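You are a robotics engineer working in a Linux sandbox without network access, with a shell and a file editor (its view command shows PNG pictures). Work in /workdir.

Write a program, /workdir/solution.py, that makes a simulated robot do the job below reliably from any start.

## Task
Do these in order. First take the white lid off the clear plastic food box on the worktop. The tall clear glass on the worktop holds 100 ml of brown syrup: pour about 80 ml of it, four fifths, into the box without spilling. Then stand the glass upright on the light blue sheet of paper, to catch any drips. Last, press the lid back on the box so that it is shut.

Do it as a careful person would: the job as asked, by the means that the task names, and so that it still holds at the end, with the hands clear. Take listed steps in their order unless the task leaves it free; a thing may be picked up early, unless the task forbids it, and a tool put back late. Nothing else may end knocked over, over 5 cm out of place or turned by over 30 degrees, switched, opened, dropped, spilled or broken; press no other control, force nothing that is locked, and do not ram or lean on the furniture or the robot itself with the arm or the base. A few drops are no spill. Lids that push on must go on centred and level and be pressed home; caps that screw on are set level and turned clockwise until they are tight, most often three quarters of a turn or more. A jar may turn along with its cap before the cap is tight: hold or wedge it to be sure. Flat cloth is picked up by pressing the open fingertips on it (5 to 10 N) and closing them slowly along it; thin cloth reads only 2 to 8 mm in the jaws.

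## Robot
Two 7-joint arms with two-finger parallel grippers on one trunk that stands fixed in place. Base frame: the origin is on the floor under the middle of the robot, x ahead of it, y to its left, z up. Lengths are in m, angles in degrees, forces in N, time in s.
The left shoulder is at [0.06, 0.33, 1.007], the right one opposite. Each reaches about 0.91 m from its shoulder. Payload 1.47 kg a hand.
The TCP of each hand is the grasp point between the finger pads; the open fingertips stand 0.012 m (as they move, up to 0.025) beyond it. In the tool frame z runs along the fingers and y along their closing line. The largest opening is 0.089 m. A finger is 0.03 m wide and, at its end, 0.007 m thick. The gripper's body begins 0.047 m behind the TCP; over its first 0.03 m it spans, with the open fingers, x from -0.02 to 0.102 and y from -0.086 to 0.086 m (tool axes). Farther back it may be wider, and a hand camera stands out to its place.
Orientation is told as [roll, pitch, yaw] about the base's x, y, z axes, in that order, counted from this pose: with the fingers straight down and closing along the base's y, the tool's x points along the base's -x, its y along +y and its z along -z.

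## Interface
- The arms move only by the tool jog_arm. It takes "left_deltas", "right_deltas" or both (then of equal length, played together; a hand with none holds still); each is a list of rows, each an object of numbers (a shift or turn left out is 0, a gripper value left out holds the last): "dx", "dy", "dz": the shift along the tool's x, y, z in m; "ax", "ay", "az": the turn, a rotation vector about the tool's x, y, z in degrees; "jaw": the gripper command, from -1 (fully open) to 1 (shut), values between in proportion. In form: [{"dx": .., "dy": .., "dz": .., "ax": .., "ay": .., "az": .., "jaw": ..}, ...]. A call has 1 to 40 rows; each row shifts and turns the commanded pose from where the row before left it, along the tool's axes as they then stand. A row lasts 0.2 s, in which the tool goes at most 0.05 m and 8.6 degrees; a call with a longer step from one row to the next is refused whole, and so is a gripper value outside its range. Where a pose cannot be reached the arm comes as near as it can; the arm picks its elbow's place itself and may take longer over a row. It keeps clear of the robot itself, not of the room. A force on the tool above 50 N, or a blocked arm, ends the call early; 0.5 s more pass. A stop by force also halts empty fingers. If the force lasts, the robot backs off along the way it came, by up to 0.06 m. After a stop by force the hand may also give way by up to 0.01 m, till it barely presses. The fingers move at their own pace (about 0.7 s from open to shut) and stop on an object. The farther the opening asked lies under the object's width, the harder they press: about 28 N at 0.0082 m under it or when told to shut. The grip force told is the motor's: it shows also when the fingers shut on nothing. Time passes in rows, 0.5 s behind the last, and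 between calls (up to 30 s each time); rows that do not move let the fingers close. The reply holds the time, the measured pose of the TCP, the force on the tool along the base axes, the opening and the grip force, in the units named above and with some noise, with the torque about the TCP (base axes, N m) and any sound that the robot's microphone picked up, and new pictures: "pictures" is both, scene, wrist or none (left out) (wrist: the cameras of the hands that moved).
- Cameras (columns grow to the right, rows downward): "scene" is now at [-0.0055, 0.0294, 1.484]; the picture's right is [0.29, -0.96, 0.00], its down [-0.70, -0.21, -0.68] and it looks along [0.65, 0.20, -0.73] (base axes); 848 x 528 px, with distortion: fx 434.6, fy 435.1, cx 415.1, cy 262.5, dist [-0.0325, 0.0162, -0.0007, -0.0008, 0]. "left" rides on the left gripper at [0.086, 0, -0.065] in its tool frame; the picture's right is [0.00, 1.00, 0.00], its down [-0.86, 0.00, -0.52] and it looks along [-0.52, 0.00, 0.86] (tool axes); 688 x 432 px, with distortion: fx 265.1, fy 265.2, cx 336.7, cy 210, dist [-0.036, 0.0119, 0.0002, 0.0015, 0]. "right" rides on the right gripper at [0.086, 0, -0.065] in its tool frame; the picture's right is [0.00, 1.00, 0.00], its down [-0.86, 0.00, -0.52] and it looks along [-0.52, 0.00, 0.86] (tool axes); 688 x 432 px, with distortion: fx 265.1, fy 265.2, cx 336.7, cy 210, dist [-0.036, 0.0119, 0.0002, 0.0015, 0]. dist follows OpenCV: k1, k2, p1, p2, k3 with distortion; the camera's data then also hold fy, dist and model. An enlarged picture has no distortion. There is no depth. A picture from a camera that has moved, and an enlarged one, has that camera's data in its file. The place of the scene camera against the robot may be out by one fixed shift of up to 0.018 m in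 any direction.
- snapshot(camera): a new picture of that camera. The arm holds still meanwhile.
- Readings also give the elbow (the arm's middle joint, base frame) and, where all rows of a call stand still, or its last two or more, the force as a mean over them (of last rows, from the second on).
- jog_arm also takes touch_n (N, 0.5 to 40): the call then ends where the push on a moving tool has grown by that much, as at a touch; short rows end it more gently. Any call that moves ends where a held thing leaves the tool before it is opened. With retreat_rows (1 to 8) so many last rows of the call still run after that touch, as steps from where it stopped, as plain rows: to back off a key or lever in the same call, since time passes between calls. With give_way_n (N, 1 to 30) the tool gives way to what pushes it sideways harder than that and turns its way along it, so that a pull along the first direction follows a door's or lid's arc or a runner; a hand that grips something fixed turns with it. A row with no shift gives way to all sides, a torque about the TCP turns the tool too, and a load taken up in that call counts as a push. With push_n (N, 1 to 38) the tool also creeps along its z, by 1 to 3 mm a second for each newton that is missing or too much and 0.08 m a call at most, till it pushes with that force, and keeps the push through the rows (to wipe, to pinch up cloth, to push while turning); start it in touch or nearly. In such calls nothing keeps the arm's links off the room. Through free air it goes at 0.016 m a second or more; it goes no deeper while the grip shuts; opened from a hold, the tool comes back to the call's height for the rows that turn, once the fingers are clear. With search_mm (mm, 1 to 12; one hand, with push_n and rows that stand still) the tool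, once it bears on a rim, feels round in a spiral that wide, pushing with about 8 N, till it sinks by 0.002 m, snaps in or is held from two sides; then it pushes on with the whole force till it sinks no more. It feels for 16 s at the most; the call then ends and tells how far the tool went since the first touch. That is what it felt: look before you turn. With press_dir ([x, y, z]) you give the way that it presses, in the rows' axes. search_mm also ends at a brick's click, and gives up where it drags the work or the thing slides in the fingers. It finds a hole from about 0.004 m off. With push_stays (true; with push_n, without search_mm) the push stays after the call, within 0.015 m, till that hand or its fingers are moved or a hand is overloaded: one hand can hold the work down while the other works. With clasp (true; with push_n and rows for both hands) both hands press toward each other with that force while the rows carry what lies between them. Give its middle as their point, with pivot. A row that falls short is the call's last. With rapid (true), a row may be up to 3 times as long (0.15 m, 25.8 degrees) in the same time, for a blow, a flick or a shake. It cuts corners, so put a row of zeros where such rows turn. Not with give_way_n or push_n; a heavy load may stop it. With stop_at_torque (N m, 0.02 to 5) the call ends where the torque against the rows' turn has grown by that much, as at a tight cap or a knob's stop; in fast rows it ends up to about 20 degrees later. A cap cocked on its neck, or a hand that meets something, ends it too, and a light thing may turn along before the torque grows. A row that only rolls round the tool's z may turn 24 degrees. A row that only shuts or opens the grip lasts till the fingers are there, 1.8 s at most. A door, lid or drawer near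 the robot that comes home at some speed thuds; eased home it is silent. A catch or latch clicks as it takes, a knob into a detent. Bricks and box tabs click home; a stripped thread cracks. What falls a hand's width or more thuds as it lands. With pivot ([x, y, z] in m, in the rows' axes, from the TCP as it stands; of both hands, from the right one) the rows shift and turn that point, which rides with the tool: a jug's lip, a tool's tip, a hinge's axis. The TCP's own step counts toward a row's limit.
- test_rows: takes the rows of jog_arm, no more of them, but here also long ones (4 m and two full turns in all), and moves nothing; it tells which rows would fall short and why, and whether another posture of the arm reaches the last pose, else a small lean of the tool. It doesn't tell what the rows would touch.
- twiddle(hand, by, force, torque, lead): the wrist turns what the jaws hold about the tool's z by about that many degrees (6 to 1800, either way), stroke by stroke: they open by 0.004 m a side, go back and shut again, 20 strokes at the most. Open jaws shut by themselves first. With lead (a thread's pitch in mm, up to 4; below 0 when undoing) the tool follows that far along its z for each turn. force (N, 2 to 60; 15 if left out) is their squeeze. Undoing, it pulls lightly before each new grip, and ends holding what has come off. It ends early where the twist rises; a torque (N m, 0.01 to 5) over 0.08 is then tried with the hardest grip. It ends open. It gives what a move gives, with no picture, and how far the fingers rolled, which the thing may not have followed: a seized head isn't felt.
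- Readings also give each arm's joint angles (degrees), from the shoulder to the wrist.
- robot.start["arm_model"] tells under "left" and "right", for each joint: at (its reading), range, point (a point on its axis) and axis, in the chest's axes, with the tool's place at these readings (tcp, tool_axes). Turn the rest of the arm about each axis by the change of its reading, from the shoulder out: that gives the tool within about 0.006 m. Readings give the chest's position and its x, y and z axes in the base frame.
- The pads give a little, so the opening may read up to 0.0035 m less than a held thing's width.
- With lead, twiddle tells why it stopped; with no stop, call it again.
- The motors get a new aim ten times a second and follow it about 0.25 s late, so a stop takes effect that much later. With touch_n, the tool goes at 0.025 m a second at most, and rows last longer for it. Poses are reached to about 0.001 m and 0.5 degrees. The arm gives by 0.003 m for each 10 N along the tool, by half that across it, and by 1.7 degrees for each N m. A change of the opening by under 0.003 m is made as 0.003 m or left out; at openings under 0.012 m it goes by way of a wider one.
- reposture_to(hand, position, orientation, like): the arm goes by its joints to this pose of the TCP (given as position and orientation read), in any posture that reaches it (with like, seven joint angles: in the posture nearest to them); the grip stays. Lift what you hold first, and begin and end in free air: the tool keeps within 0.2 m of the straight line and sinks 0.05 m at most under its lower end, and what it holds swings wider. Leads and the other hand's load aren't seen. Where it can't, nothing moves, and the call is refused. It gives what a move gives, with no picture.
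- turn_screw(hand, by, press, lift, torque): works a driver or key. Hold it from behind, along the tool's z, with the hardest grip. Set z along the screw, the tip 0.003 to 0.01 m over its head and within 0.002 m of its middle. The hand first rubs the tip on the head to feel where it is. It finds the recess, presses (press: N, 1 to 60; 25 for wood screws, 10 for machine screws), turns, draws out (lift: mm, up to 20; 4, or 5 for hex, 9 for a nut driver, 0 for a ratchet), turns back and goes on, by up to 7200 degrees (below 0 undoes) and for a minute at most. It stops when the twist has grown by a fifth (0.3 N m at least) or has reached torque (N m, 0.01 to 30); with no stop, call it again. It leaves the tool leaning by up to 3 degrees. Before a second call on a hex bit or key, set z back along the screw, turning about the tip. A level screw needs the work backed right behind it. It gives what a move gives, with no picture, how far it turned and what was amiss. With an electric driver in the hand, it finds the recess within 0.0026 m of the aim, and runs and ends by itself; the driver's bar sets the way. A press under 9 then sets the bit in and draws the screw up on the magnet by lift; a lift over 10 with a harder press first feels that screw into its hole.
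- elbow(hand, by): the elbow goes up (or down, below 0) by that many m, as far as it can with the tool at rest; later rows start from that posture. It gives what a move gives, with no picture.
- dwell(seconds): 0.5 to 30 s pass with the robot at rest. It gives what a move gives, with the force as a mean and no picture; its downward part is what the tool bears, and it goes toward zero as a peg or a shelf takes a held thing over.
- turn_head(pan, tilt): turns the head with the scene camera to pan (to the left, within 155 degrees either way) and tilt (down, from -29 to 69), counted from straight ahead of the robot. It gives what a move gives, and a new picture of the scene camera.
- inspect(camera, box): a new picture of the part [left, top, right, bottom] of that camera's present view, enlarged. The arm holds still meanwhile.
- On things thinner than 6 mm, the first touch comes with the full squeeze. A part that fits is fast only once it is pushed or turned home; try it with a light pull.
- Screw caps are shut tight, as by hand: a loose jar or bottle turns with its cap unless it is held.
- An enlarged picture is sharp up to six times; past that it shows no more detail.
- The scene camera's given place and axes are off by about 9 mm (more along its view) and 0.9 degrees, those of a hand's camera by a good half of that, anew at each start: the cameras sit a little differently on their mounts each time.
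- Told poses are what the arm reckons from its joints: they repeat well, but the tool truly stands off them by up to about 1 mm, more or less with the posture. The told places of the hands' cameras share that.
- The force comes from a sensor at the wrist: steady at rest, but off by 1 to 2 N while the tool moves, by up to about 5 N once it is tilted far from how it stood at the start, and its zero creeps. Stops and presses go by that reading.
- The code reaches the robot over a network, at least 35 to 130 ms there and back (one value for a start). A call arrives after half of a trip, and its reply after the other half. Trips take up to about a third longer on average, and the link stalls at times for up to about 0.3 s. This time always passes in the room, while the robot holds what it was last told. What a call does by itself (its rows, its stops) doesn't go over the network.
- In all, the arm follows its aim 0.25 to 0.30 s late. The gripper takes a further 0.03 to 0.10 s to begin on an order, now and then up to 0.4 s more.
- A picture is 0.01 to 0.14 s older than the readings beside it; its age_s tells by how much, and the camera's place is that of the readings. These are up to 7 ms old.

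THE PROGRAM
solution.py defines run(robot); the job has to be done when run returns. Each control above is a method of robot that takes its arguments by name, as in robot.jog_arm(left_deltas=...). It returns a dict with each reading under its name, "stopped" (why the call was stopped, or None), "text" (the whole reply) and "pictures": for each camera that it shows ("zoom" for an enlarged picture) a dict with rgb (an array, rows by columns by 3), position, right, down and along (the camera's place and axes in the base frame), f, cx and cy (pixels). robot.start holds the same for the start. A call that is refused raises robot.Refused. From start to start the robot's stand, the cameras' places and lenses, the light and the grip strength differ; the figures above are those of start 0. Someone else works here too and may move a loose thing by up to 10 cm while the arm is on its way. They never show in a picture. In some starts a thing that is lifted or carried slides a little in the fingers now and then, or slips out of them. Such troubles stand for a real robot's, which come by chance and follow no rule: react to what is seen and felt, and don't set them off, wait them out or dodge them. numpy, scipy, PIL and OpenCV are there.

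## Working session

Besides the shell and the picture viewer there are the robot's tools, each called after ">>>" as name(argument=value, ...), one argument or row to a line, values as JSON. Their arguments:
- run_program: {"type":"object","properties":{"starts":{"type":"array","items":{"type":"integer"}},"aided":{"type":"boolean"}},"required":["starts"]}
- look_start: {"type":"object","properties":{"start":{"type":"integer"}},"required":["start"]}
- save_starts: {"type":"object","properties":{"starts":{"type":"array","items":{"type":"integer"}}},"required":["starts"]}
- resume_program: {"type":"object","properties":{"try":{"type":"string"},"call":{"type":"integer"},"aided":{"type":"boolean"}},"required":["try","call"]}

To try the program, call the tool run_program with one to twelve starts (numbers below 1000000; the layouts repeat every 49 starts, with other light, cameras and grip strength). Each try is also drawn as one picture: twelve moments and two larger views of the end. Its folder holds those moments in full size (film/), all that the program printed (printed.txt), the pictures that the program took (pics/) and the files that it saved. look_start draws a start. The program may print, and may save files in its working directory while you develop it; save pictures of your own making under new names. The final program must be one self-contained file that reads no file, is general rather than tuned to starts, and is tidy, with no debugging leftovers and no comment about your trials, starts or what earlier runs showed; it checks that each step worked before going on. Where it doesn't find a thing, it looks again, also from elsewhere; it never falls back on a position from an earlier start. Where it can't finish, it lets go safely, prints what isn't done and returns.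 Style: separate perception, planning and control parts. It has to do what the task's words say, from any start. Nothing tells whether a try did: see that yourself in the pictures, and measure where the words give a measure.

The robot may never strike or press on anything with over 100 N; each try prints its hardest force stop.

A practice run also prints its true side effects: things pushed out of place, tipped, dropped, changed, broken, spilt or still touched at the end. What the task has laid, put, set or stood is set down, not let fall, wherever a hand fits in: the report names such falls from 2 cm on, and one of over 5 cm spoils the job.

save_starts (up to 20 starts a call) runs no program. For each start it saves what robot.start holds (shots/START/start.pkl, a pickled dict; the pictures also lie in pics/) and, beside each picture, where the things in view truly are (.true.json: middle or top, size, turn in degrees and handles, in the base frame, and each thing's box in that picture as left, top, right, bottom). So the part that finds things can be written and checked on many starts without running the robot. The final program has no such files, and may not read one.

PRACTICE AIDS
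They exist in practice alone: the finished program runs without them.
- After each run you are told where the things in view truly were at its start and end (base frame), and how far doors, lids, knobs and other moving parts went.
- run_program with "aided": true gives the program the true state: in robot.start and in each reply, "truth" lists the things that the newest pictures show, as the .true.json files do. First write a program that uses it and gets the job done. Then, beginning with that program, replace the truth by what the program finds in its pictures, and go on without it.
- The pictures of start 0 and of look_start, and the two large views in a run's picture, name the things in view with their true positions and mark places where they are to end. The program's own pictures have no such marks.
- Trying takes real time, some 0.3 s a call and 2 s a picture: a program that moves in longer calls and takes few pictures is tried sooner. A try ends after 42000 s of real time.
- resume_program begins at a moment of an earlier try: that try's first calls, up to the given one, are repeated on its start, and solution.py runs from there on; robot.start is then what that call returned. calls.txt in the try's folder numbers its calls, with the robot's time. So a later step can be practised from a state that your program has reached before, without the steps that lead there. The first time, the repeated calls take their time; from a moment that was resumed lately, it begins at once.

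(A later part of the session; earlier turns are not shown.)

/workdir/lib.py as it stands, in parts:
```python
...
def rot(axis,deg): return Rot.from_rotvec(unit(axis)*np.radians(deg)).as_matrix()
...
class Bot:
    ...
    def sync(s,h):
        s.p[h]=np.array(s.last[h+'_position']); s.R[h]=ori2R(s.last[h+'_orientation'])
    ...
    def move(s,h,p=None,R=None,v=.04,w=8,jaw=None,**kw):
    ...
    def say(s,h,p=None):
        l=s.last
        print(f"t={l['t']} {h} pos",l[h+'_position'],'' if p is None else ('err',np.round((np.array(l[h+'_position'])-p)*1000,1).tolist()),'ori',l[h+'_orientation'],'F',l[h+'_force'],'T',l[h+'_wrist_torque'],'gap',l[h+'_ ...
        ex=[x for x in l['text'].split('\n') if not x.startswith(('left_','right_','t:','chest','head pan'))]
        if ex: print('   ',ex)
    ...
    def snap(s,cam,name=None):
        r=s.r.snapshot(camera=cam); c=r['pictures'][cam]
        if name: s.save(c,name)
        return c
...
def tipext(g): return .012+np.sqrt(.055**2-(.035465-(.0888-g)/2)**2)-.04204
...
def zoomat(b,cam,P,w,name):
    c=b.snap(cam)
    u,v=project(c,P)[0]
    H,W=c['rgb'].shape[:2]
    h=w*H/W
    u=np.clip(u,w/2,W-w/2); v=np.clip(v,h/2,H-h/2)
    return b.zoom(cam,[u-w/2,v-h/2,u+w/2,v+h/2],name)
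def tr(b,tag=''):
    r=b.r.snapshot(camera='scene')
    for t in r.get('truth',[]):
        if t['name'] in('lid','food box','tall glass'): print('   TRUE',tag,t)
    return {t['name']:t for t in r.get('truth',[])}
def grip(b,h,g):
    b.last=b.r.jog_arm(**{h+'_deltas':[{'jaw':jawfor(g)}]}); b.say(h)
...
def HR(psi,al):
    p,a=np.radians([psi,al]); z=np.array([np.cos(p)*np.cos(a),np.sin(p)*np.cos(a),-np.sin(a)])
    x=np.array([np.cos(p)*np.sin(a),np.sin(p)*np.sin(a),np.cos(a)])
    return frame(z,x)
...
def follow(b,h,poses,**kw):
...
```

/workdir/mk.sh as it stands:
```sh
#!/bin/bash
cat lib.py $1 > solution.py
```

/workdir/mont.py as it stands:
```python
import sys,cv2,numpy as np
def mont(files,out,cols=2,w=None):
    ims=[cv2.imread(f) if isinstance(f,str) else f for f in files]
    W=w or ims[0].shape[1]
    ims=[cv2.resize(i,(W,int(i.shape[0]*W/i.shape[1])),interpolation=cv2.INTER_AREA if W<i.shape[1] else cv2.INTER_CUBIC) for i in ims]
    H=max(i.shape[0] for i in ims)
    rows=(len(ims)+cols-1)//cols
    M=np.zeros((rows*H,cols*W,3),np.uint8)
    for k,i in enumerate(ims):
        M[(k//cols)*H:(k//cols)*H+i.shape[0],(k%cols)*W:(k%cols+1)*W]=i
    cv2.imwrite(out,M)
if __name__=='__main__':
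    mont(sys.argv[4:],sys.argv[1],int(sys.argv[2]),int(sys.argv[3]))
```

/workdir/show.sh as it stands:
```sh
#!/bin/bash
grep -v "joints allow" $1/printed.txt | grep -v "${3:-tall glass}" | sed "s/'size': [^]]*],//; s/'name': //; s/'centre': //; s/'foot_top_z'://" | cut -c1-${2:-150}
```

View /tmp/m.png

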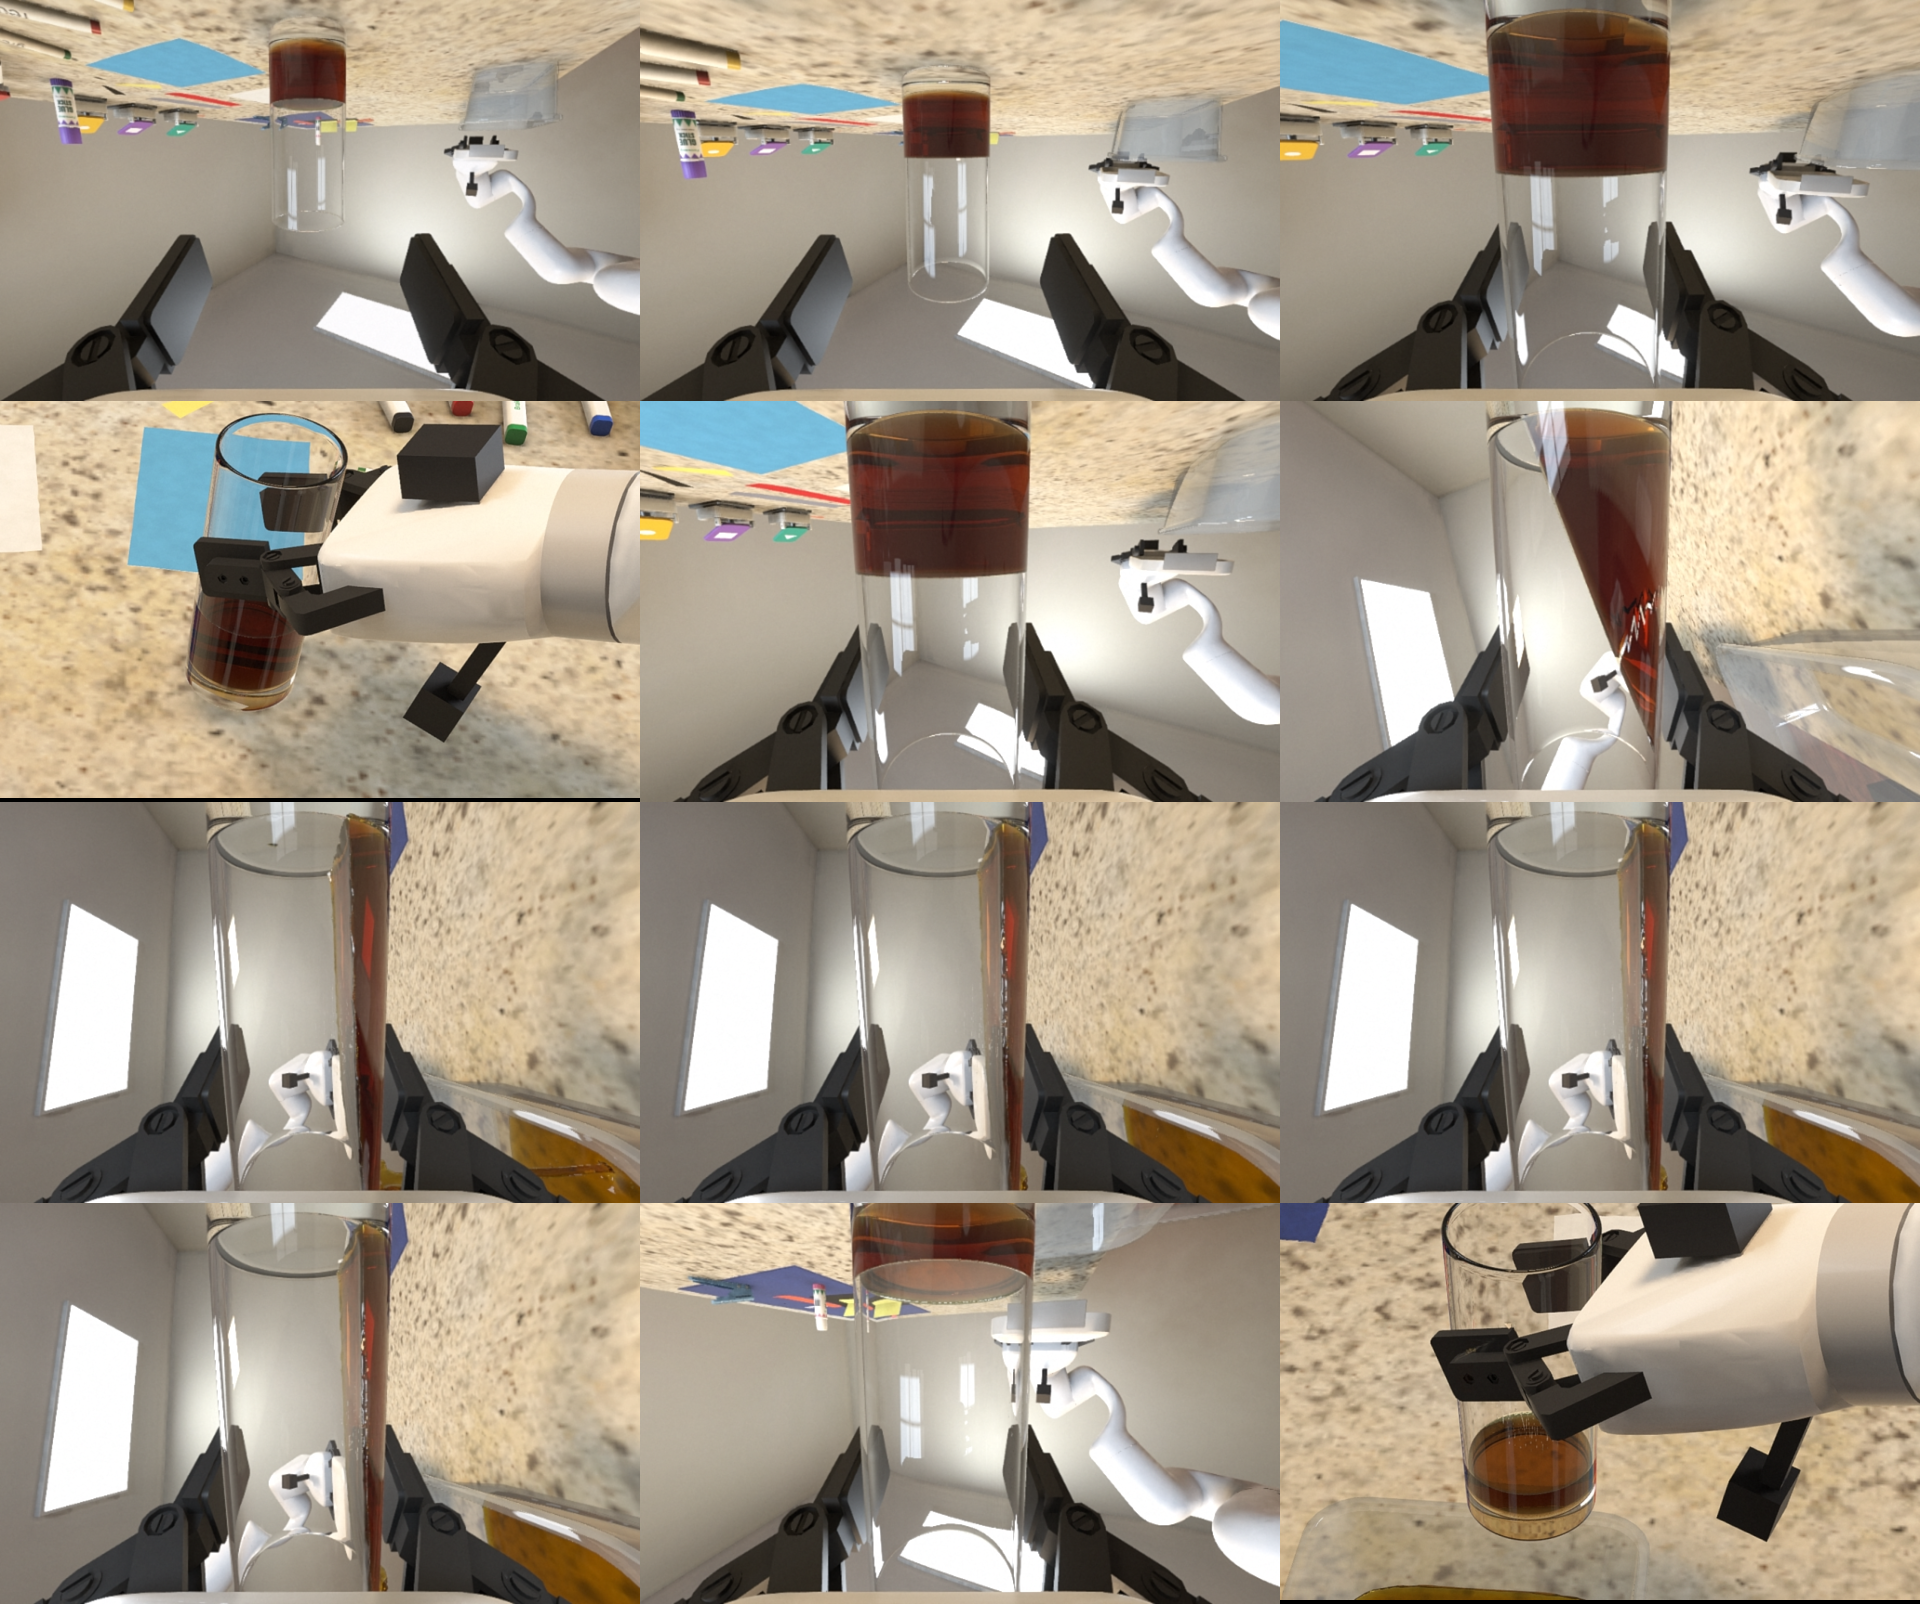

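```bash
cd /workdir/runs/015*;  python ../../mont.py /tmp/m.png 2 800 p0.png p1.png p2.png p11.png r4.png u2.png; ls -la --time-style=full-iso | head -20
```

```text
total 53172
drwxr-xr-x  4 agent agent    4096 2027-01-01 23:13:07.321108954 +0000 .
drwxr-xr-x 14 agent agent    4096 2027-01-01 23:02:05.289084757 +0000 ..
-rw-r--r--  1 agent agent    1791 1970-01-01 00:00:00.000000000 +0000 calls.txt
drwxr-xr-x  2 agent agent    4096 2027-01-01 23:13:07.293108953 +0000 film
-rw-r--r--  1 agent agent 1644338 1970-01-01 00:00:00.000000000 +0000 film.png
-rw-r--r--  1 agent agent 1341208 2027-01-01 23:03:28.337873102 +0000 p0.pkl
-rw-r--r--  1 agent agent  609318 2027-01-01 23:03:28.333087793 +0000 p0.png
-rw-r--r--  1 agent agent 1341208 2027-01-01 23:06:16.849911238 +0000 p1.pkl
-rw-r--r--  1 agent agent  654281 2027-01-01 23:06:16.845093952 +0000 p1.png
-rw-r--r--  1 agent agent 1341208 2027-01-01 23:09:46.184081841 +0000 p10.pkl
-rw-r--r--  1 agent agent  650903 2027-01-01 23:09:46.177101603 +0000 p10.png
-rw-r--r--  1 agent agent 1341208 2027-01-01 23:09:52.319691805 +0000 p11.pkl
-rw-r--r--  1 agent agent  650727 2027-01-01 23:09:52.313101827 +0000 p11.png
-rw-r--r--  1 agent agent 1341208 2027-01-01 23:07:51.766604480 +0000 p2.pkl
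-rw-r--r--  1 agent agent  653413 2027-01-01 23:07:51.765097421 +0000 p2.png
-rw-r--r--  1 agent agent 1341208 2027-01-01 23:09:10.450963150 +0000 p3.pkl
-rw-r--r--  1 agent agent  651127 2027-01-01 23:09:10.445100297 +0000 p3.png
-rw-r--r--  1 agent agent 1341208 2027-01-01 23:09:14.404220905 +0000 p4.pkl
-rw-r--r--  1 agent agent  650921 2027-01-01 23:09:14.397100441 +0000 p4.png
```

View /tmp/m.png

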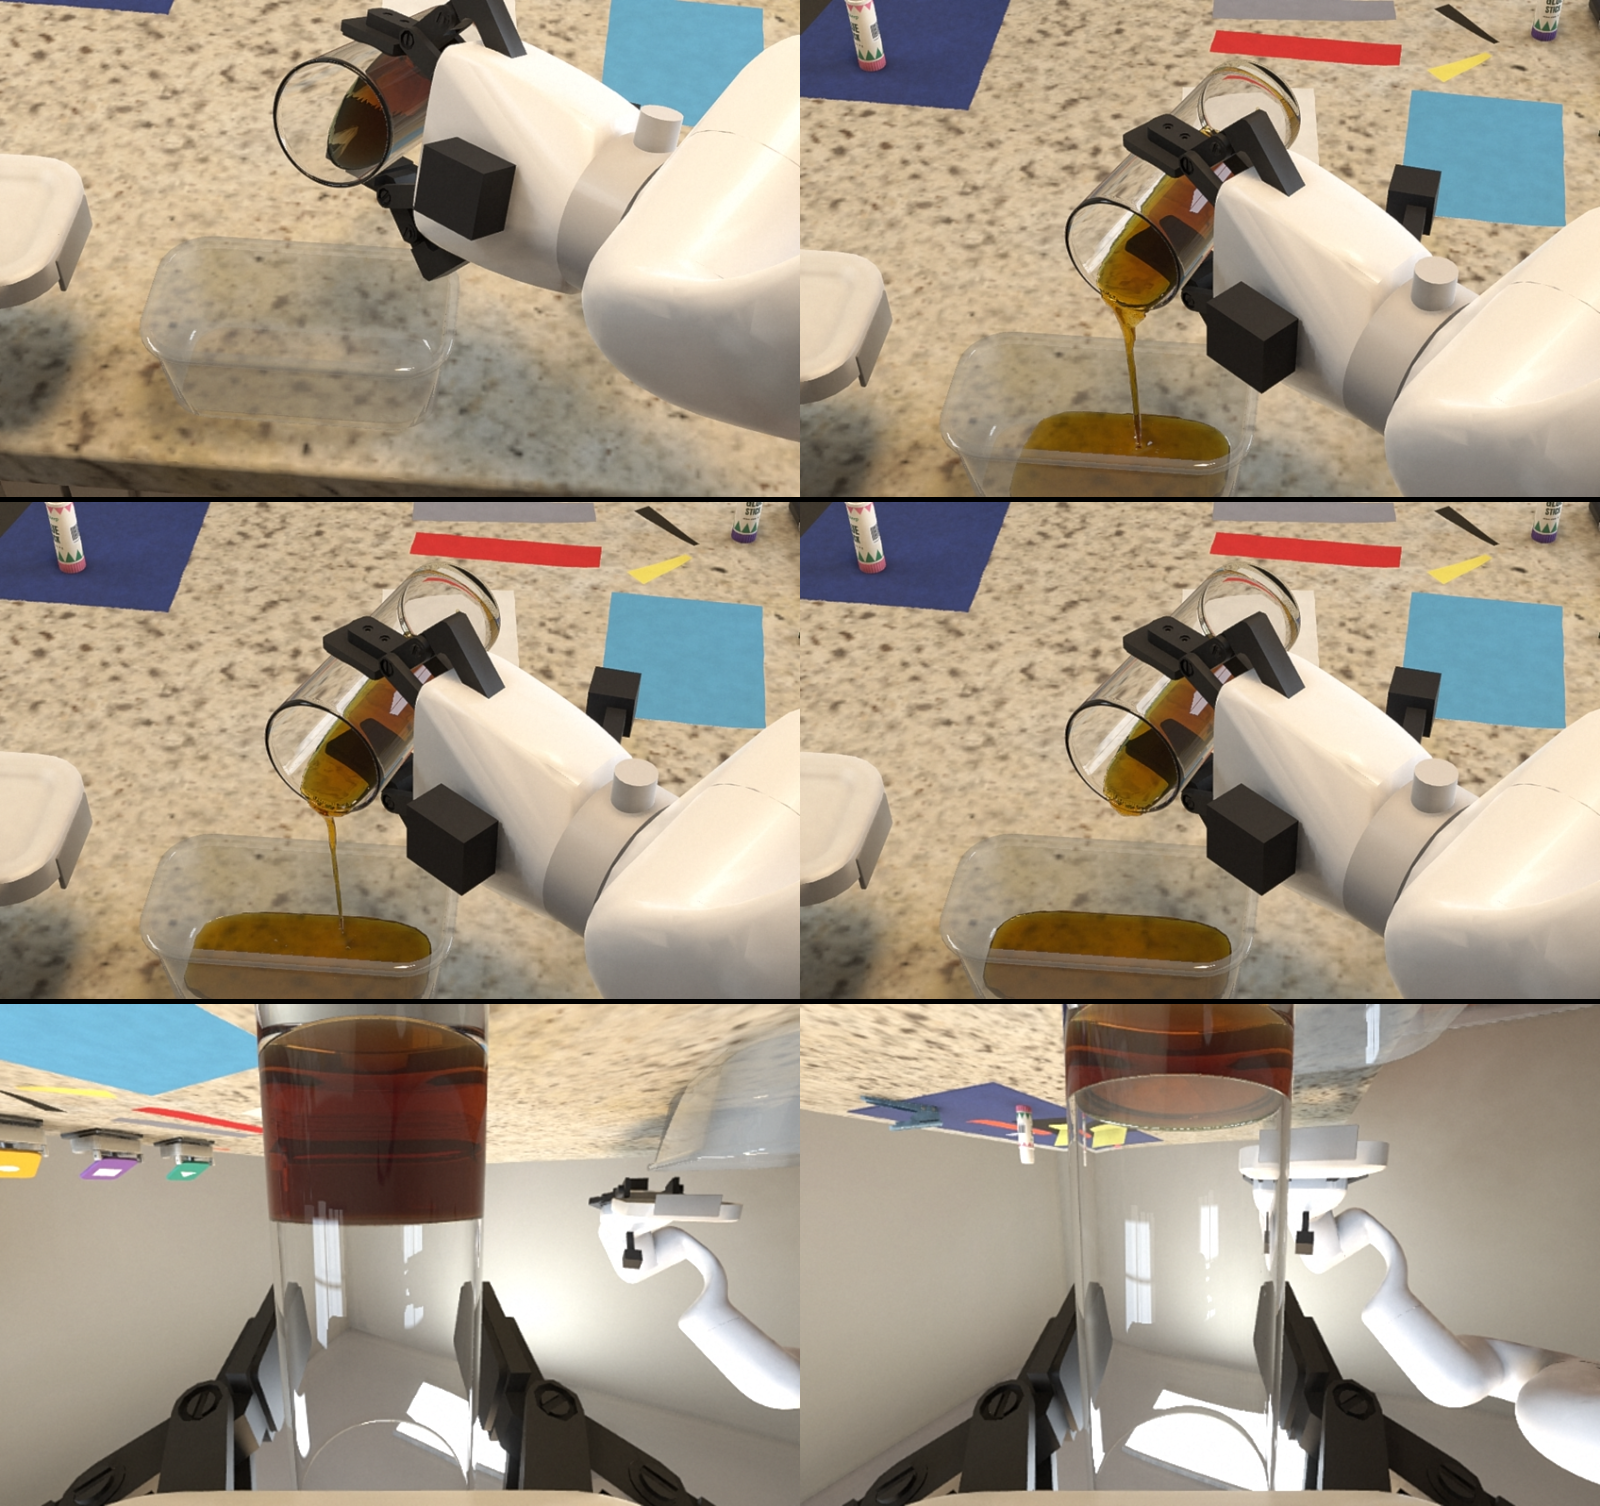

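```bash
cd /workdir && cat > e10.py <<'EOF'
def run(robot):
    b=Bot(robot)
    T=tr(b)
    B=np.array(T['food box']['centre']); L=np.array(T['lid']['centre'])
    off=b.p['left']-L
    seat=np.array([B[0],B[1],.9735])+off
    for d in [(0,0),(.003,0),(0,.003),(0,-.003),(0,0)]:
        T=tr(b); B=np.array(T['food box']['centre']); L=np.array(T['lid']['centre']); off=b.p['left']-L
        seat=np.array([B[0]+d[0],B[1]+d[1],.9735])+off
        print('OFFSET',d)
        b.move('left',seat+[0,0,.028],v=.03)
        b.move('left',seat+[0,0,.001],v=.003,touch_n=3)
        tr(b)
        if d!=(0,0): b.move('left',seat+[0,0,.028],v=.01)
        else: 
            b.snap('left','l1')
            if not hasattr(b,'once'): b.once=1; b.move('left',seat+[0,0,.028],v=.01)
    grip(b,'left',.064)
    tr(b)
    b.move('left',b.p['left']+[0,.05,0],v=.02)
    b.move('left',b.p['left']+[0,.05,.08],v=.03)
    zoomat(b,'scene',B+[0,0,.02],130,'s1')
    b.move('right',[B[0],B[1]-.1,1.08],HR(90,50),jaw=1)
    b.move('right',[B[0],B[1],1.02],HR(90,90))
    b.move('right',[B[0],B[1],.995],v=.003,touch_n=2)
    tr(b)
    for f in (5,10,20,30,36):
        b.last=robot.jog_arm(right_deltas=[{}]*6,push_n=f); b.sync('right'); b.say('right'); tr(b)
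    b.move('right',[B[0],B[1],1.05],v=.02)
    b.move('right',[B[0],B[1]-.15,1.08],HR(90,50))
    tr(b)
    zoomat(b,'scene',B+[0,0,.02],130,'s2')
    R=HR(-90,20); T=tr(b); L=np.array(T['lid']['centre'])
    off=R@np.array([.015,0,tipext(.051)])
    tip=np.array([L[0],L[1]+.0785,.9620])
    b.move('left',tip-off+[0,.03,0])
    b.move('left',tip-off,v=.003)
    grip(b,'left',.0)
    b.move('left',b.p['left']+[0,0,.012],v=.004)
    tr(b)
EOF
./mk.sh e10.py
```

```text
(no output)
```

>>> resume_program(
  try="014_start4",
  call=32,
  aided=true,
)

```text
start 4: the program ran to its end; ended at 84 s after 58 calls; force stops 0; side effects: food box is still touched; picture: runs/016_start4/film.png
truly, at the start (base frame, m): food box middle [0.465, 0.1, 0.944], turned -90.0 degrees; tall glass middle [0.62, -0.12, 0.989], turned -90.0 degrees; craft paper middle [0.785, -0.12, 0.914], its own corners [[0.713, -0.058, 0.914], [0.705, -0.172, 0.916], [0.857, -0.182, 0.914], [0.864, -0.069, 0.914]], 100% lying open; lid middle [0.465, 0.1, 0.973], turned -90.0 degrees
truly, at the end (base frame, m): food box middle [0.459, 0.09, 0.946], turned -86.0 degrees; tall glass middle [0.62, -0.12, 0.989], turned -90.0 degrees; craft paper middle [0.785, -0.12, 0.914], its own corners [[0.713, -0.058, 0.914], [0.705, -0.172, 0.916], [0.857, -0.182, 0.914], [0.864, -0.069, 0.914]], 100% lying open; lid middle [0.453, 0.081, 0.986], turned -83.0 degrees; crayon middle [0.692, -0.26, 0.918], turned -78.0 degrees; middle cupboard drawer middle [0.693, 0.0, 0.79], slid to 0.0 (shut 0.0, open 0.575); note paper middle [0.785, 0.05, 0.914], its own corners [[0.711, 0.094, 0.914], [0.72, -0.006, 0.916], [0.859, 0.006, 0.914], [0.85, 0.106, 0.914]], 100% lying open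; crayon middle [0.75, -0.255, 0.918], turned -69.0 degrees; crayon middle [0.718, -0.345, 0.918], turned -106.0 degrees; crayon middle [0.808, -0.25, 0.918], turned -104.0 degrees; top left drawer unit drawer middle [0.693, 0.5, 0.789], slid to 0.0 (shut 0.0, open 0.575); glue stick middle [0.855, 0.347, 0.957], turned -142.0 degrees; glue middle [0.855, 0.347, 0.984], slid to 0.008 (shut 0.0, open 0.02)
truly, parts that move: top left drawer unit drawer slides from 0 (shut) to 575 (open) mm: 0 at the start, 0 to 0 on the way, 0 at the end; middle cupboard drawer slides from 0 (shut) to 575 (open) mm: 0 at the start, 0 to 0 on the way, 0 at the end; glue slides from 0 (shut) to 20 (open) mm: 8 at the start, 8 to 8 on the way, 8 at the end; glue stick knob turns from 0 (shut) to 1800 (open) degrees: 720 at the start, 720 to 720 on the way, 720 at the end
.5, 5.0, 119.9, 42.4, 62.4, -87.7] stop None
    ["right joints allow a turn about the tool's z of: [260.0, -90.0]"]
   TRUE  {'name': 'food box', 'centre': [0.466, 0.098, 0.944], 'size': [0.162, 0.09, 0.061], 'yaw': -90.0, 'tilt': 0, 'foot_top_z': [0.914, 0.975]}
   TRUE  {'name': 'tall glass', 'centre': [0.62, -0.12, 0.989], 'size': [0.064, 0.062, 0.15], 'yaw': -90.0, 'tilt': 0, 'foot_top_z': [0.914, 1.064]}
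   TRUE  {'name': 'lid', 'centre': [0.46, 0.091, 0.984], 'size': [0.17, 0.098, 0.017], 'yaw': -88.0, 'tilt': 10, 'foot_top_z': [0.959, 1.009]}
   TRUE  {'name': 'food box', 'centre': [0.466, 0.098, 0.944], 'size': [0.162, 0.09, 0.061], 'yaw': -90.0, 'tilt': 0, 'foot_top_z': [0.914, 0.975]}
   TRUE  {'name': 'tall glass', 'centre': [0.62, -0.12, 0.989], 'size': [0.064, 0.062, 0.15], 'yaw': -90.0, 'tilt': 0, 'foot_top_z': [0.914, 1.064]}
   TRUE  {'name': 'lid', 'centre': [0.46, 0.091, 0.984], 'size': [0.17, 0.098, 0.017], 'yaw': -88.0, 'tilt': 10, 'foot_top_z': [0.959, 1.009]}
t=78.7 left pos [0.4601, 0.2254, 0.9545] ('err', [0.1, -0.3, -1.1]) ori [0.2, 70.0, 90.3] F [-0.1, -0.1, -0.1] T [-0.01, -0.01, 0.0] gap 0.0639 0.0 J [-9.7, 5.2, -7.5, 132.4, 64.6, 86.7, -139.8] stop None
    ["left joints allow a turn about the tool's z of: [30.0, -310.0]"]
t=81.2 left pos [0.4599, 0.1963, 0.955] ('err', [-0.1, 0.6, -0.6]) ori [0.1, 69.9, 90.2] F [-0.1, 0.1, -0.3] T [-0.05, 0.0, 0.0] gap 0.0639 0.2 J [-7.4, 3.8, -5.3, 134.2, 67.6, 83.5, -138.9] stop None
    ["left joints allow a turn about the tool's z of: [30.0, -310.0]"]
t=82.8 left pos [0.46, 0.1964, 0.9551]  ori [0.0, 69.9, 90.2] F [0.0, 0.1, -0.3] T [-0.04, 0.01, -0.02] gap 0.0 22.8 J [-7.4, 3.7, -5.3, 134.3, 67.7, 83.4, -138.9] stop None
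    ["left joints allow a turn about the tool's z of: [30.0, -310.0]"]
t=84.2 left pos [0.4601, 0.1964, 0.9669] ('err', [0.1, 0.7, -0.7]) ori [-0.1, 69.9, 90.1] F [-0.1, 0.1, -0.8] T [-0.03, 0.0, 0.0] gap 0.0 22.6 J [-7.5, 2.2, -5.4, 134.1, 67.3, 84.0, -137.3] stop None
    ["left joints allow a turn about the tool's z of: [30.0, -310.0]"]
   TRUE  {'name': 'food box', 'centre': [0.459, 0.09, 0.946], 'size': [0.162, 0.09, 0.061], 'yaw': -86.0, 'tilt': 2, 'foot_top_z': [0.913, 0.98]}
   TRUE  {'name': 'tall glass', 'centre': [0.62, -0.12, 0.989], 'size': [0.064, 0.062, 0.15], 'yaw': -90.0, 'tilt': 0, 'foot_top_z': [0.914, 1.064]}
   TRUE  {'name': 'lid', 'centre': [0.453, 0.081, 0.986], 'size': [0.17, 0.098, 0.017], 'yaw': -83.0, 'tilt': 12, 'foot_top_z': [0.958, 1.014]}
```

```bash
cd /workdir; ./show.sh runs/016* 150; cd runs/016*;  python ../../mont.py /tmp/m.png 2 800 s1.png s2.png l1.png
```

```text
   TRUE  {'food box', [0.465, 0.101, 0.944],  'yaw': -90.0, 'tilt': 0,  [0.914, 0.975]}
   TRUE  {'lid', [0.464, 0.3, 1.014],  'yaw': -90.0, 'tilt': 0,  [1.005, 1.023]}
   TRUE  {'food box', [0.465, 0.101, 0.944],  'yaw': -90.0, 'tilt': 0,  [0.914, 0.975]}
   TRUE  {'lid', [0.464, 0.3, 1.014],  'yaw': -90.0, 'tilt': 0,  [1.005, 1.023]}
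OFFSET (0, 0)
t=38.1 left pos [0.4655, 0.206, 0.9829] ('err', [0.2, 0.3, -0.1]) ori [0.1, 69.9, 90.1] F [-0.2, -0.1, -0.4] T [0.04, -0.01, 0.01] gap 0.05 27.9 J [-7
t=40.7 left pos [0.4655, 0.2056, 0.957] ('err', [0.2, -0.1, 1.0]) ori [0.5, 70.3, 90.4] F [0.2, -0.5, 0.9] T [-0.23, 0.07, -0.02] gap 0.05 28.2 J [-7.
   TRUE  {'food box', [0.465, 0.101, 0.944],  'yaw': -90.0, 'tilt': 0,  [0.914, 0.975]}
   TRUE  {'lid', [0.466, 0.102, 0.98],  'yaw': -90.0, 'tilt': 3,  [0.967, 0.993]}
t=42.1 left pos [0.4658, 0.2055, 0.9842] ('err', [0.5, -0.2, 1.2]) ori [0.0, 69.8, 90.0] F [0.0, 0.1, -0.5] T [0.0, 0.01, -0.02] gap 0.05 28.2 J [-7.9
   TRUE  {'food box', [0.465, 0.101, 0.944],  'yaw': -90.0, 'tilt': 0,  [0.914, 0.975]}
   TRUE  {'lid', [0.466, 0.102, 1.006],  'yaw': -90.0, 'tilt': 3,  [0.994, 1.019]}
OFFSET (0.003, 0)
t=43.0 left pos [0.4678, 0.2046, 0.9795] ('err', [0.5, -0.1, 1.0]) ori [0.2, 69.9, 90.1] F [-0.3, 0.1, -0.4] T [0.0, -0.02, 0.02] gap 0.05 27.4 J [-7.
t=45.1 left pos [0.468, 0.2055, 0.9647] ('err', [0.7, 0.8, 13.2]) ori [0.2, 69.9, 90.1] F [0.0, 0.3, 0.9] T [0.02, 0.0, 0.02] gap 0.05 27.6 J [-7.8, 4
   TRUE  {'food box', [0.465, 0.101, 0.944],  'yaw': -90.0, 'tilt': 0,  [0.914, 0.975]}
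   TRUE  {'lid', [0.468, 0.102, 0.987],  'yaw': -90.0, 'tilt': 3,  [0.974, 0.999]}
t=46.2 left pos [0.4667, 0.204, 0.9785] ('err', [-0.6, -0.7, -0.0]) ori [0.1, 69.9, 90.0] F [0.0, -0.1, -0.5] T [0.02, -0.01, -0.01] gap 0.05 27.7 J [
   TRUE  {'food box', [0.465, 0.1, 0.944],  'yaw': -90.0, 'tilt': 0,  [0.914, 0.975]}
   TRUE  {'lid', [0.467, 0.1, 1.0],  'yaw': -90.0, 'tilt': 3,  [0.988, 1.013]}
OFFSET (0, 0.003)
t=47.2 left pos [0.465, 0.2071, 0.9799] ('err', [-0.3, -0.6, -0.1]) ori [0.2, 69.9, 90.1] F [-0.2, 0.2, -0.5] T [-0.01, -0.01, 0.01] gap 0.05 28.0 J [
t=50.2 left pos [0.4649, 0.2067, 0.9539] ('err', [-0.4, -1.0, 0.9]) ori [0.0, 70.2, 90.0] F [0.2, -0.1, 0.8] T [-0.01, -0.02, -0.01] gap 0.05 27.5 J [
   TRUE  {'food box', [0.465, 0.1, 0.944],  'yaw': -90.0, 'tilt': 0,  [0.914, 0.975]}
   TRUE  {'lid', [0.465, 0.105, 0.983],  'yaw': -90.0, 'tilt': 7,  [0.963, 1.002]}
t=51.5 left pos [0.4655, 0.2079, 0.9802] ('err', [0.2, 0.2, 0.2]) ori [-0.1, 70.2, 89.9] F [0.1, 0.2, -0.7] T [-0.03, -0.01, -0.02] gap 0.05 28.0 J [-
   TRUE  {'food box', [0.465, 0.1, 0.944],  'yaw': -90.0, 'tilt': 0,  [0.914, 0.975]}
   TRUE  {'lid', [0.466, 0.106, 1.009],  'yaw': -90.0, 'tilt': 7,  [0.99, 1.028]}
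OFFSET (0, -0.003)
t=52.4 left pos [0.4648, 0.1999, 0.9745] ('err', [0.5, 1.2, 2.0]) ori [0.0, 70.4, 89.9] F [1.0, 1.2, 4.2] T [-0.1, 0.08, -0.01] gap 0.05 27.8 J [-7.7,
t=53.4 left pos [0.4646, 0.1998, 0.9747] ('err', [0.3, 1.1, 29.2]) ori [-0.2, 70.4, 89.7] F [0.1, 0.6, 0.8] T [-0.03, 0.03, -0.05] gap 0.05 27.7 J [-7
   TRUE  {'food box', [0.465, 0.098, 0.944],  'yaw': -90.0, 'tilt': 0,  [0.914, 0.975]}
   TRUE  {'lid', [0.465, 0.098, 1.004],  'yaw': -90.0, 'tilt': 7,  [0.984, 1.023]}
t=54.3 left pos [0.4643, 0.1991, 0.9744] ('err', [0.0, 0.4, 1.9]) ori [0.0, 70.1, 89.9] F [-0.2, 1.9, 4.8] T [-0.08, 0.09, -0.03] gap 0.05 27.8 J [-7.
   TRUE  {'food box', [0.466, 0.098, 0.945],  'yaw': -89.0, 'tilt': 0,  [0.914, 0.975]}
   TRUE  {'lid', [0.465, 0.097, 1.003],  'yaw': -90.0, 'tilt': 7,  [0.984, 1.022]}
OFFSET (0, 0)
t=55.1 left pos [0.4644, 0.1991, 0.9744] ('err', [-0.9, -0.6, 3.4]) ori [-0.1, 70.3, 89.7] F [-1.9, 0.8, 9.0] T [-0.17, 0.14, -0.04] gap 0.05 27.4 J [
t=56.1 left pos [0.4645, 0.1993, 0.9745] ('err', [-0.8, -0.4, 30.5]) ori [-0.1, 70.4, 89.6] F [0.3, 0.5, 0.4] T [-0.01, 0.01, -0.03] gap 0.05 27.7 J [
   TRUE  {'food box', [0.466, 0.097, 0.944],  'yaw': -89.0, 'tilt': 0,  [0.914, 0.975]}
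   TRUE  {'lid', [0.464, 0.097, 1.004],  'yaw': -90.0, 'tilt': 7,  [0.984, 1.023]}
t=57.3 left pos [0.4643, 0.1992, 0.9745]  ori [0.1, 69.9, 90.2] F [0.0, 0.1, -0.2] T [-0.03, -0.01, -0.01] gap 0.0639 0.0 J [-7.5, 2.2, -5.7, 132.7, 6
   TRUE  {'food box', [0.465, 0.097, 0.944],  'yaw': -90.0, 'tilt': 0,  [0.914, 0.975]}
   TRUE  {'lid', [0.46, 0.092, 0.984],  'yaw': -89.0, 'tilt': 10,  [0.959, 1.009]}
t=58.6 left pos [0.4648, 0.2492, 0.9746] ('err', [0.3, -0.1, 0.1]) ori [0.1, 69.9, 90.3] F [-0.1, -0.1, -0.6] T [-0.07, -0.02, 0.0] gap 0.0639 0.1 J [
t=60.0 left pos [0.4645, 0.2986, 1.0547] ('err', [0.0, -0.7, 0.2]) ori [0.2, 69.8, 90.4] F [0.0, -0.2, -0.6] T [-0.05, -0.01, -0.02] gap 0.0639 0.1 J 
t=61.5 right pos [0.4671, -0.0019, 1.0804] ('err', [1.1, 0.1, 0.4]) ori [0.4, 39.8, -89.7] F [0.4, 0.4, 1.0] T [-0.14, 0.03, 0.03] gap 0.0 22.7 J [19.
t=63.5 right pos [0.4658, 0.0982, 1.0197] ('err', [-0.2, 0.2, -0.3]) ori [-0.2, 0.1, -90.0] F [-0.1, -0.3, -0.3] T [0.04, -0.01, 0.0] gap 0.0 22.3 J [
t=64.7 right pos [0.466, 0.0982, 1.0175] ('err', [0.0, 0.2, 22.5]) ori [-0.2, 0.2, -90.0] F [-0.3, -0.5, 0.9] T [0.06, -0.03, -0.01] gap 0.0 23.1 J [3
   TRUE  {'food box', [0.465, 0.097, 0.944],  'yaw': -90.0, 'tilt': 0,  [0.914, 0.975]}
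   TRUE  {'lid', [0.46, 0.092, 0.984],  'yaw': -88.0, 'tilt': 10,  [0.959, 1.009]}
t=66.5 right pos [0.4661, 0.0984, 1.017]  ori [0.0, 0.3, -90.0] F [-1.1, -1.3, 4.7] T [0.08, -0.02, 0.0] gap 0.0 22.2 J [35.4, 23.4, 14.6, 78.7, -5.6,
   TRUE  {'food box', [0.465, 0.097, 0.944],  'yaw': -90.0, 'tilt': 0,  [0.914, 0.975]}
   TRUE  {'lid', [0.46, 0.092, 0.984],  'yaw': -88.0, 'tilt': 10,  [0.959, 1.009]}
t=68.4 right pos [0.4661, 0.0982, 1.0165]  ori [0.3, 0.8, -90.0] F [-1.3, -1.6, 10.1] T [0.14, -0.01, 0.02] gap 0.0 22.1 J [35.2, 23.0, 14.6, 79.5, -5
   TRUE  {'food box', [0.465, 0.097, 0.944],  'yaw': -90.0, 'tilt': 0,  [0.914, 0.975]}
   TRUE  {'lid', [0.46, 0.092, 0.984],  'yaw': -88.0, 'tilt': 10,  [0.959, 1.009]}
t=70.2 right pos [0.4664, 0.0986, 1.0162]  ori [0.8, 1.2, -89.9] F [-3.2, -3.9, 20.1] T [0.25, -0.04, 0.05] gap 0.0 21.8 J [35.1, 22.5, 14.7, 80.5, -5
   TRUE  {'food box', [0.466, 0.098, 0.944],  'yaw': -90.0, 'tilt': 0,  [0.914, 0.975]}
   TRUE  {'lid', [0.461, 0.093, 0.984],  'yaw': -88.0, 'tilt': 10,  [0.96, 1.009]}
t=72.1 right pos [0.4672, 0.0997, 1.0161]  ori [1.2, 1.7, -89.7] F [-6.1, -7.7, 29.9] T [0.3, 0.02, 0.1] gap 0.0 21.9 J [34.9, 22.2, 14.7, 81.0, -5.4,
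   TRUE  {'food box', [0.466, 0.098, 0.944],  'yaw': -90.0, 'tilt': 0,  [0.914, 0.975]}
   TRUE  {'lid', [0.462, 0.094, 0.984],  'yaw': -88.0, 'tilt': 10,  [0.96, 1.009]}
t=74.0 right pos [0.4679, 0.1005, 1.0157]  ori [1.5, 2.1, -89.8] F [-5.5, -7.2, 35.7] T [0.41, -0.01, 0.08] gap 0.0 22.2 J [34.8, 21.9, 14.8, 81.7, -5
   TRUE  {'food box', [0.466, 0.098, 0.944],  'yaw': -90.0, 'tilt': 0,  [0.914, 0.975]}
   TRUE  {'lid', [0.462, 0.095, 0.984],  'yaw': -88.0, 'tilt': 10,  [0.96, 1.009]}
t=75.2 right pos [0.4652, 0.0967, 1.0211] ('err', [-0.8, -1.3, -28.9]) ori [0.0, 0.0, -89.9] F [-0.2, -0.4, 0.3] T [0.06, -0.02, 0.0] gap 0.0 22.6 J [
t=77.0 right pos [0.4655, -0.0521, 1.0574] ('err', [-0.5, -0.1, -22.6]) ori [-1.9, 38.1, -91.3] F [0.0, 0.8, 0.7] T [-0.18, -0.02, 0.0] gap 0.0 23.3 J
   TRUE  {'food box', [0.466, 0.098, 0.944],  'yaw': -90.0, 'tilt': 0,  [0.914, 0.975]}
   TRUE  {'lid', [0.46, 0.091, 0.984],  'yaw': -88.0, 'tilt': 10,  [0.959, 1.009]}
   TRUE  {'food box', [0.466, 0.098, 0.944],  'yaw': -90.0, 'tilt': 0,  [0.914, 0.975]}
   TRUE  {'lid', [0.46, 0.091, 0.984],  'yaw': -88.0, 'tilt': 10,  [0.959, 1.009]}
t=78.7 left pos [0.4601, 0.2254, 0.9545] ('err', [0.1, -0.3, -1.1]) ori [0.2, 70.0, 90.3] F [-0.1, -0.1, -0.1] T [-0.01, -0.01, 0.0] gap 0.0639 0.0 J 
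t=81.2 left pos [0.4599, 0.1963, 0.955] ('err', [-0.1, 0.6, -0.6]) ori [0.1, 69.9, 90.2] F [-0.1, 0.1, -0.3] T [-0.05, 0.0, 0.0] gap 0.0639 0.2 J [-7.
t=82.8 left pos [0.46, 0.1964, 0.9551]  ori [0.0, 69.9, 90.2] F [0.0, 0.1, -0.3] T [-0.04, 0.01, -0.02] gap 0.0 22.8 J [-7.4, 3.7, -5.3, 134.3, 67.7, 
t=84.2 left pos [0.4601, 0.1964, 0.9669] ('err', [0.1, 0.7, -0.7]) ori [-0.1, 69.9, 90.1] F [-0.1, 0.1, -0.8] T [-0.03, 0.0, 0.0] gap 0.0 22.6 J [-7.5
   TRUE  {'food box', [0.459, 0.09, 0.946],  'yaw': -86.0, 'tilt': 2,  [0.913, 0.98]}
   TRUE  {'lid', [0.453, 0.081, 0.986],  'yaw': -83.0, 'tilt': 12,  [0.958, 1.014]}
```

View /tmp/m.png

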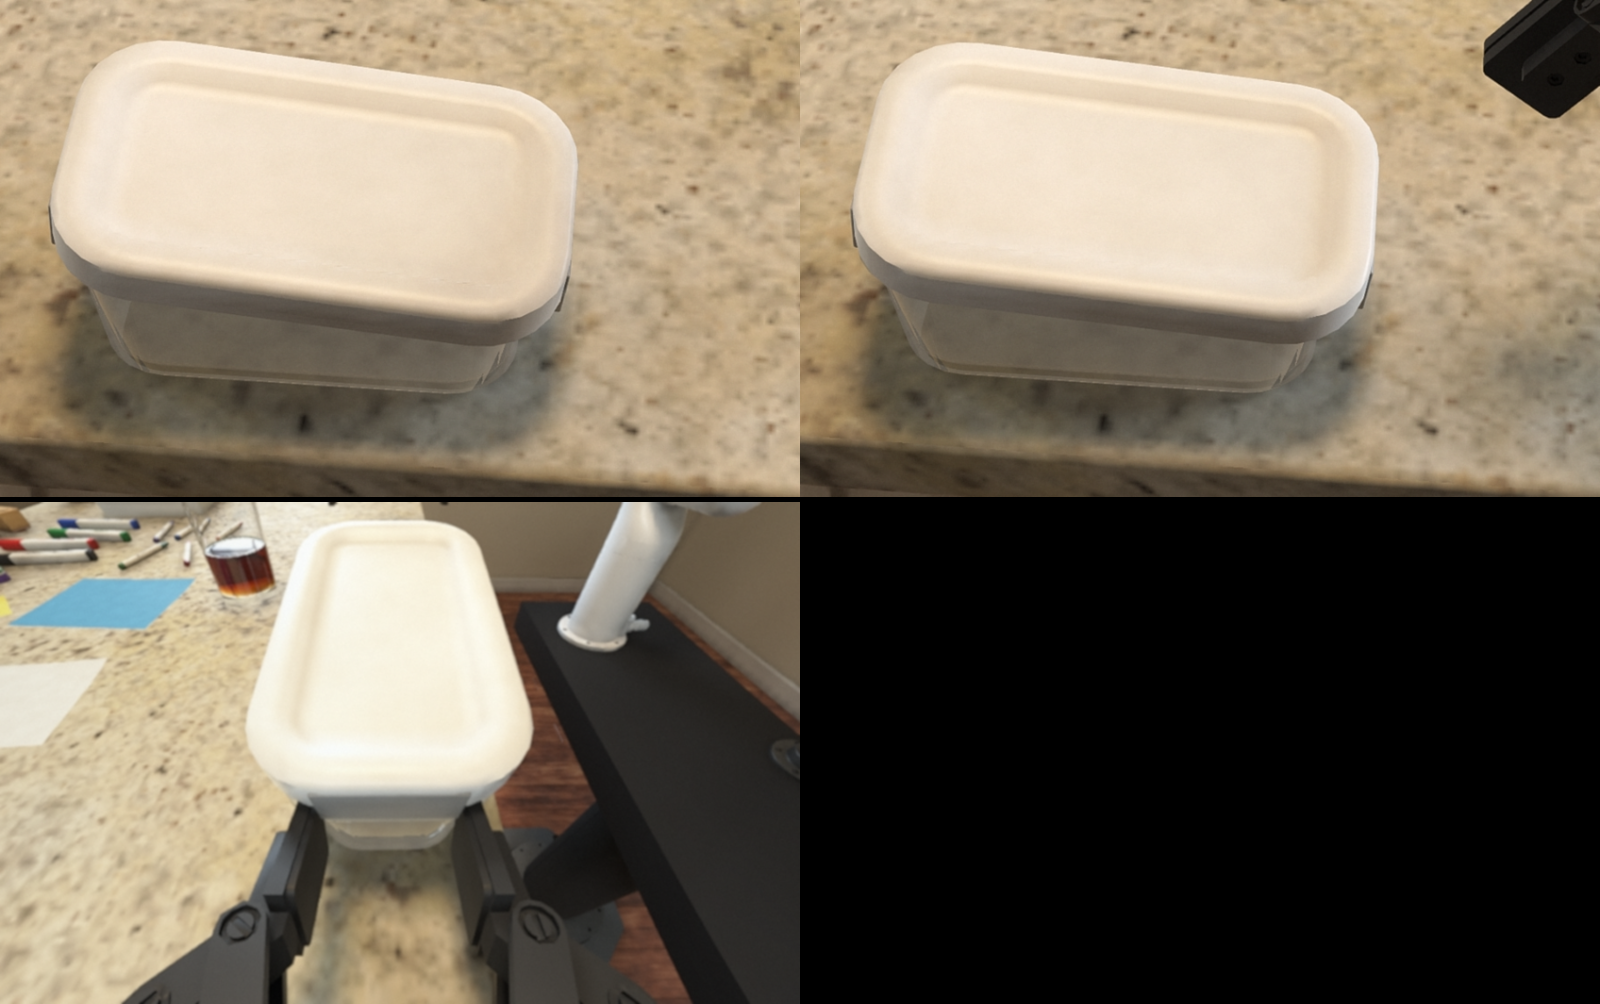

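```bash
cd /workdir && cat > e11.py <<'EOF'
def run(robot):
    b=Bot(robot)
    T=tr(b)
    R1=HR(-90,20)
    # far edge of the skirt in the tool frame
    Ft=R1.T@(np.array([.465,.1-.082,.965])-np.array([.4654,.2047,.9553]))
    def put(F,yaw,pitch):
        R=rot([0,0,1],yaw)@rot([1,0,0],pitch)@R1
        return np.array(F)-R@Ft,R
    for k,(dx,dy,yaw) in enumerate([(0,0,0),(.003,0,0),(-.003,.002,0),(0,-.002,1.5),(.002,0,-1.5)]):
        T=tr(b); B=np.array(T['food box']['centre']); yaw+=T['food box']['yaw']+90
        print('OFFSET',dx,dy,yaw)
        Q=rot([0,0,1],yaw); a=Q[:,1]
        F=B*[1,1,0]+[dx,dy,0]-a*.081
        b.move('left',*put(F-a*.015+[0,0,.995],yaw,10),v=.03)
        b.move('left',*put(F-a*.015+[0,0,.969],yaw,10),v=.005)
        b.move('left',*put(F+a*.003+[0,0,.969],yaw,10),v=.003)
        tr(b)
        if k==0: zoomat(b,'scene',B+[0,0,.02],150,'s0');b.snap('left','l0')
        follow(b,'left',[put(F+a*.003+[0,0,.969-.001*(10-p)/10],yaw,p) for p in np.arange(9,-.1,-1)])
        tr(b)
        b.move('left',b.p['left']-[0,0,.002])
        tr(b)
        if k<4: b.move('left',b.p['left']+[0,0,.028],v=.005)
    grip(b,'left',.064)
    tr(b)
    b.move('left',b.p['left']+[0,.05,0],v=.02)
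    b.move('left',b.p['left']+[0,.05,.08],v=.03)
    T=tr(b); B=np.array(T['food box']['centre'])
    zoomat(b,'scene',B+[0,0,.02],130,'s1')
    b.move('right',[B[0],B[1]-.1,1.08],HR(90,50),jaw=1)
    b.move('right',[B[0],B[1],1.02],HR(90,90))
    b.move('right',[B[0],B[1],.995],v=.003,touch_n=2)
    tr(b)
    for f in (5,10,15,20,25,30,36):
        b.last=robot.jog_arm(right_deltas=[{}]*6,push_n=f); b.sync('right'); b.say('right'); tr(b)
    b.move('right',[B[0],B[1],1.05],v=.02)
    b.move('right',[B[0],B[1]-.15,1.08],HR(90,50))
    tr(b)
    zoomat(b,'scene',B+[0,0,.02],130,'s2')
    R=HR(-90,20); T=tr(b); L=np.array(T['lid']['centre'])
    off=R@np.array([.015,0,tipext(.051)])
    tip=np.array([L[0],L[1]+.0785,.9620])
    b.move('left',tip-off+[0,.03,0],R)
    b.move('left',tip-off,v=.003)
    grip(b,'left',.0)
    b.move('left',b.p['left']+[0,0,.012],v=.004)
    tr(b)
EOF
./mk.sh e11.py
```

```text
(no output)
```

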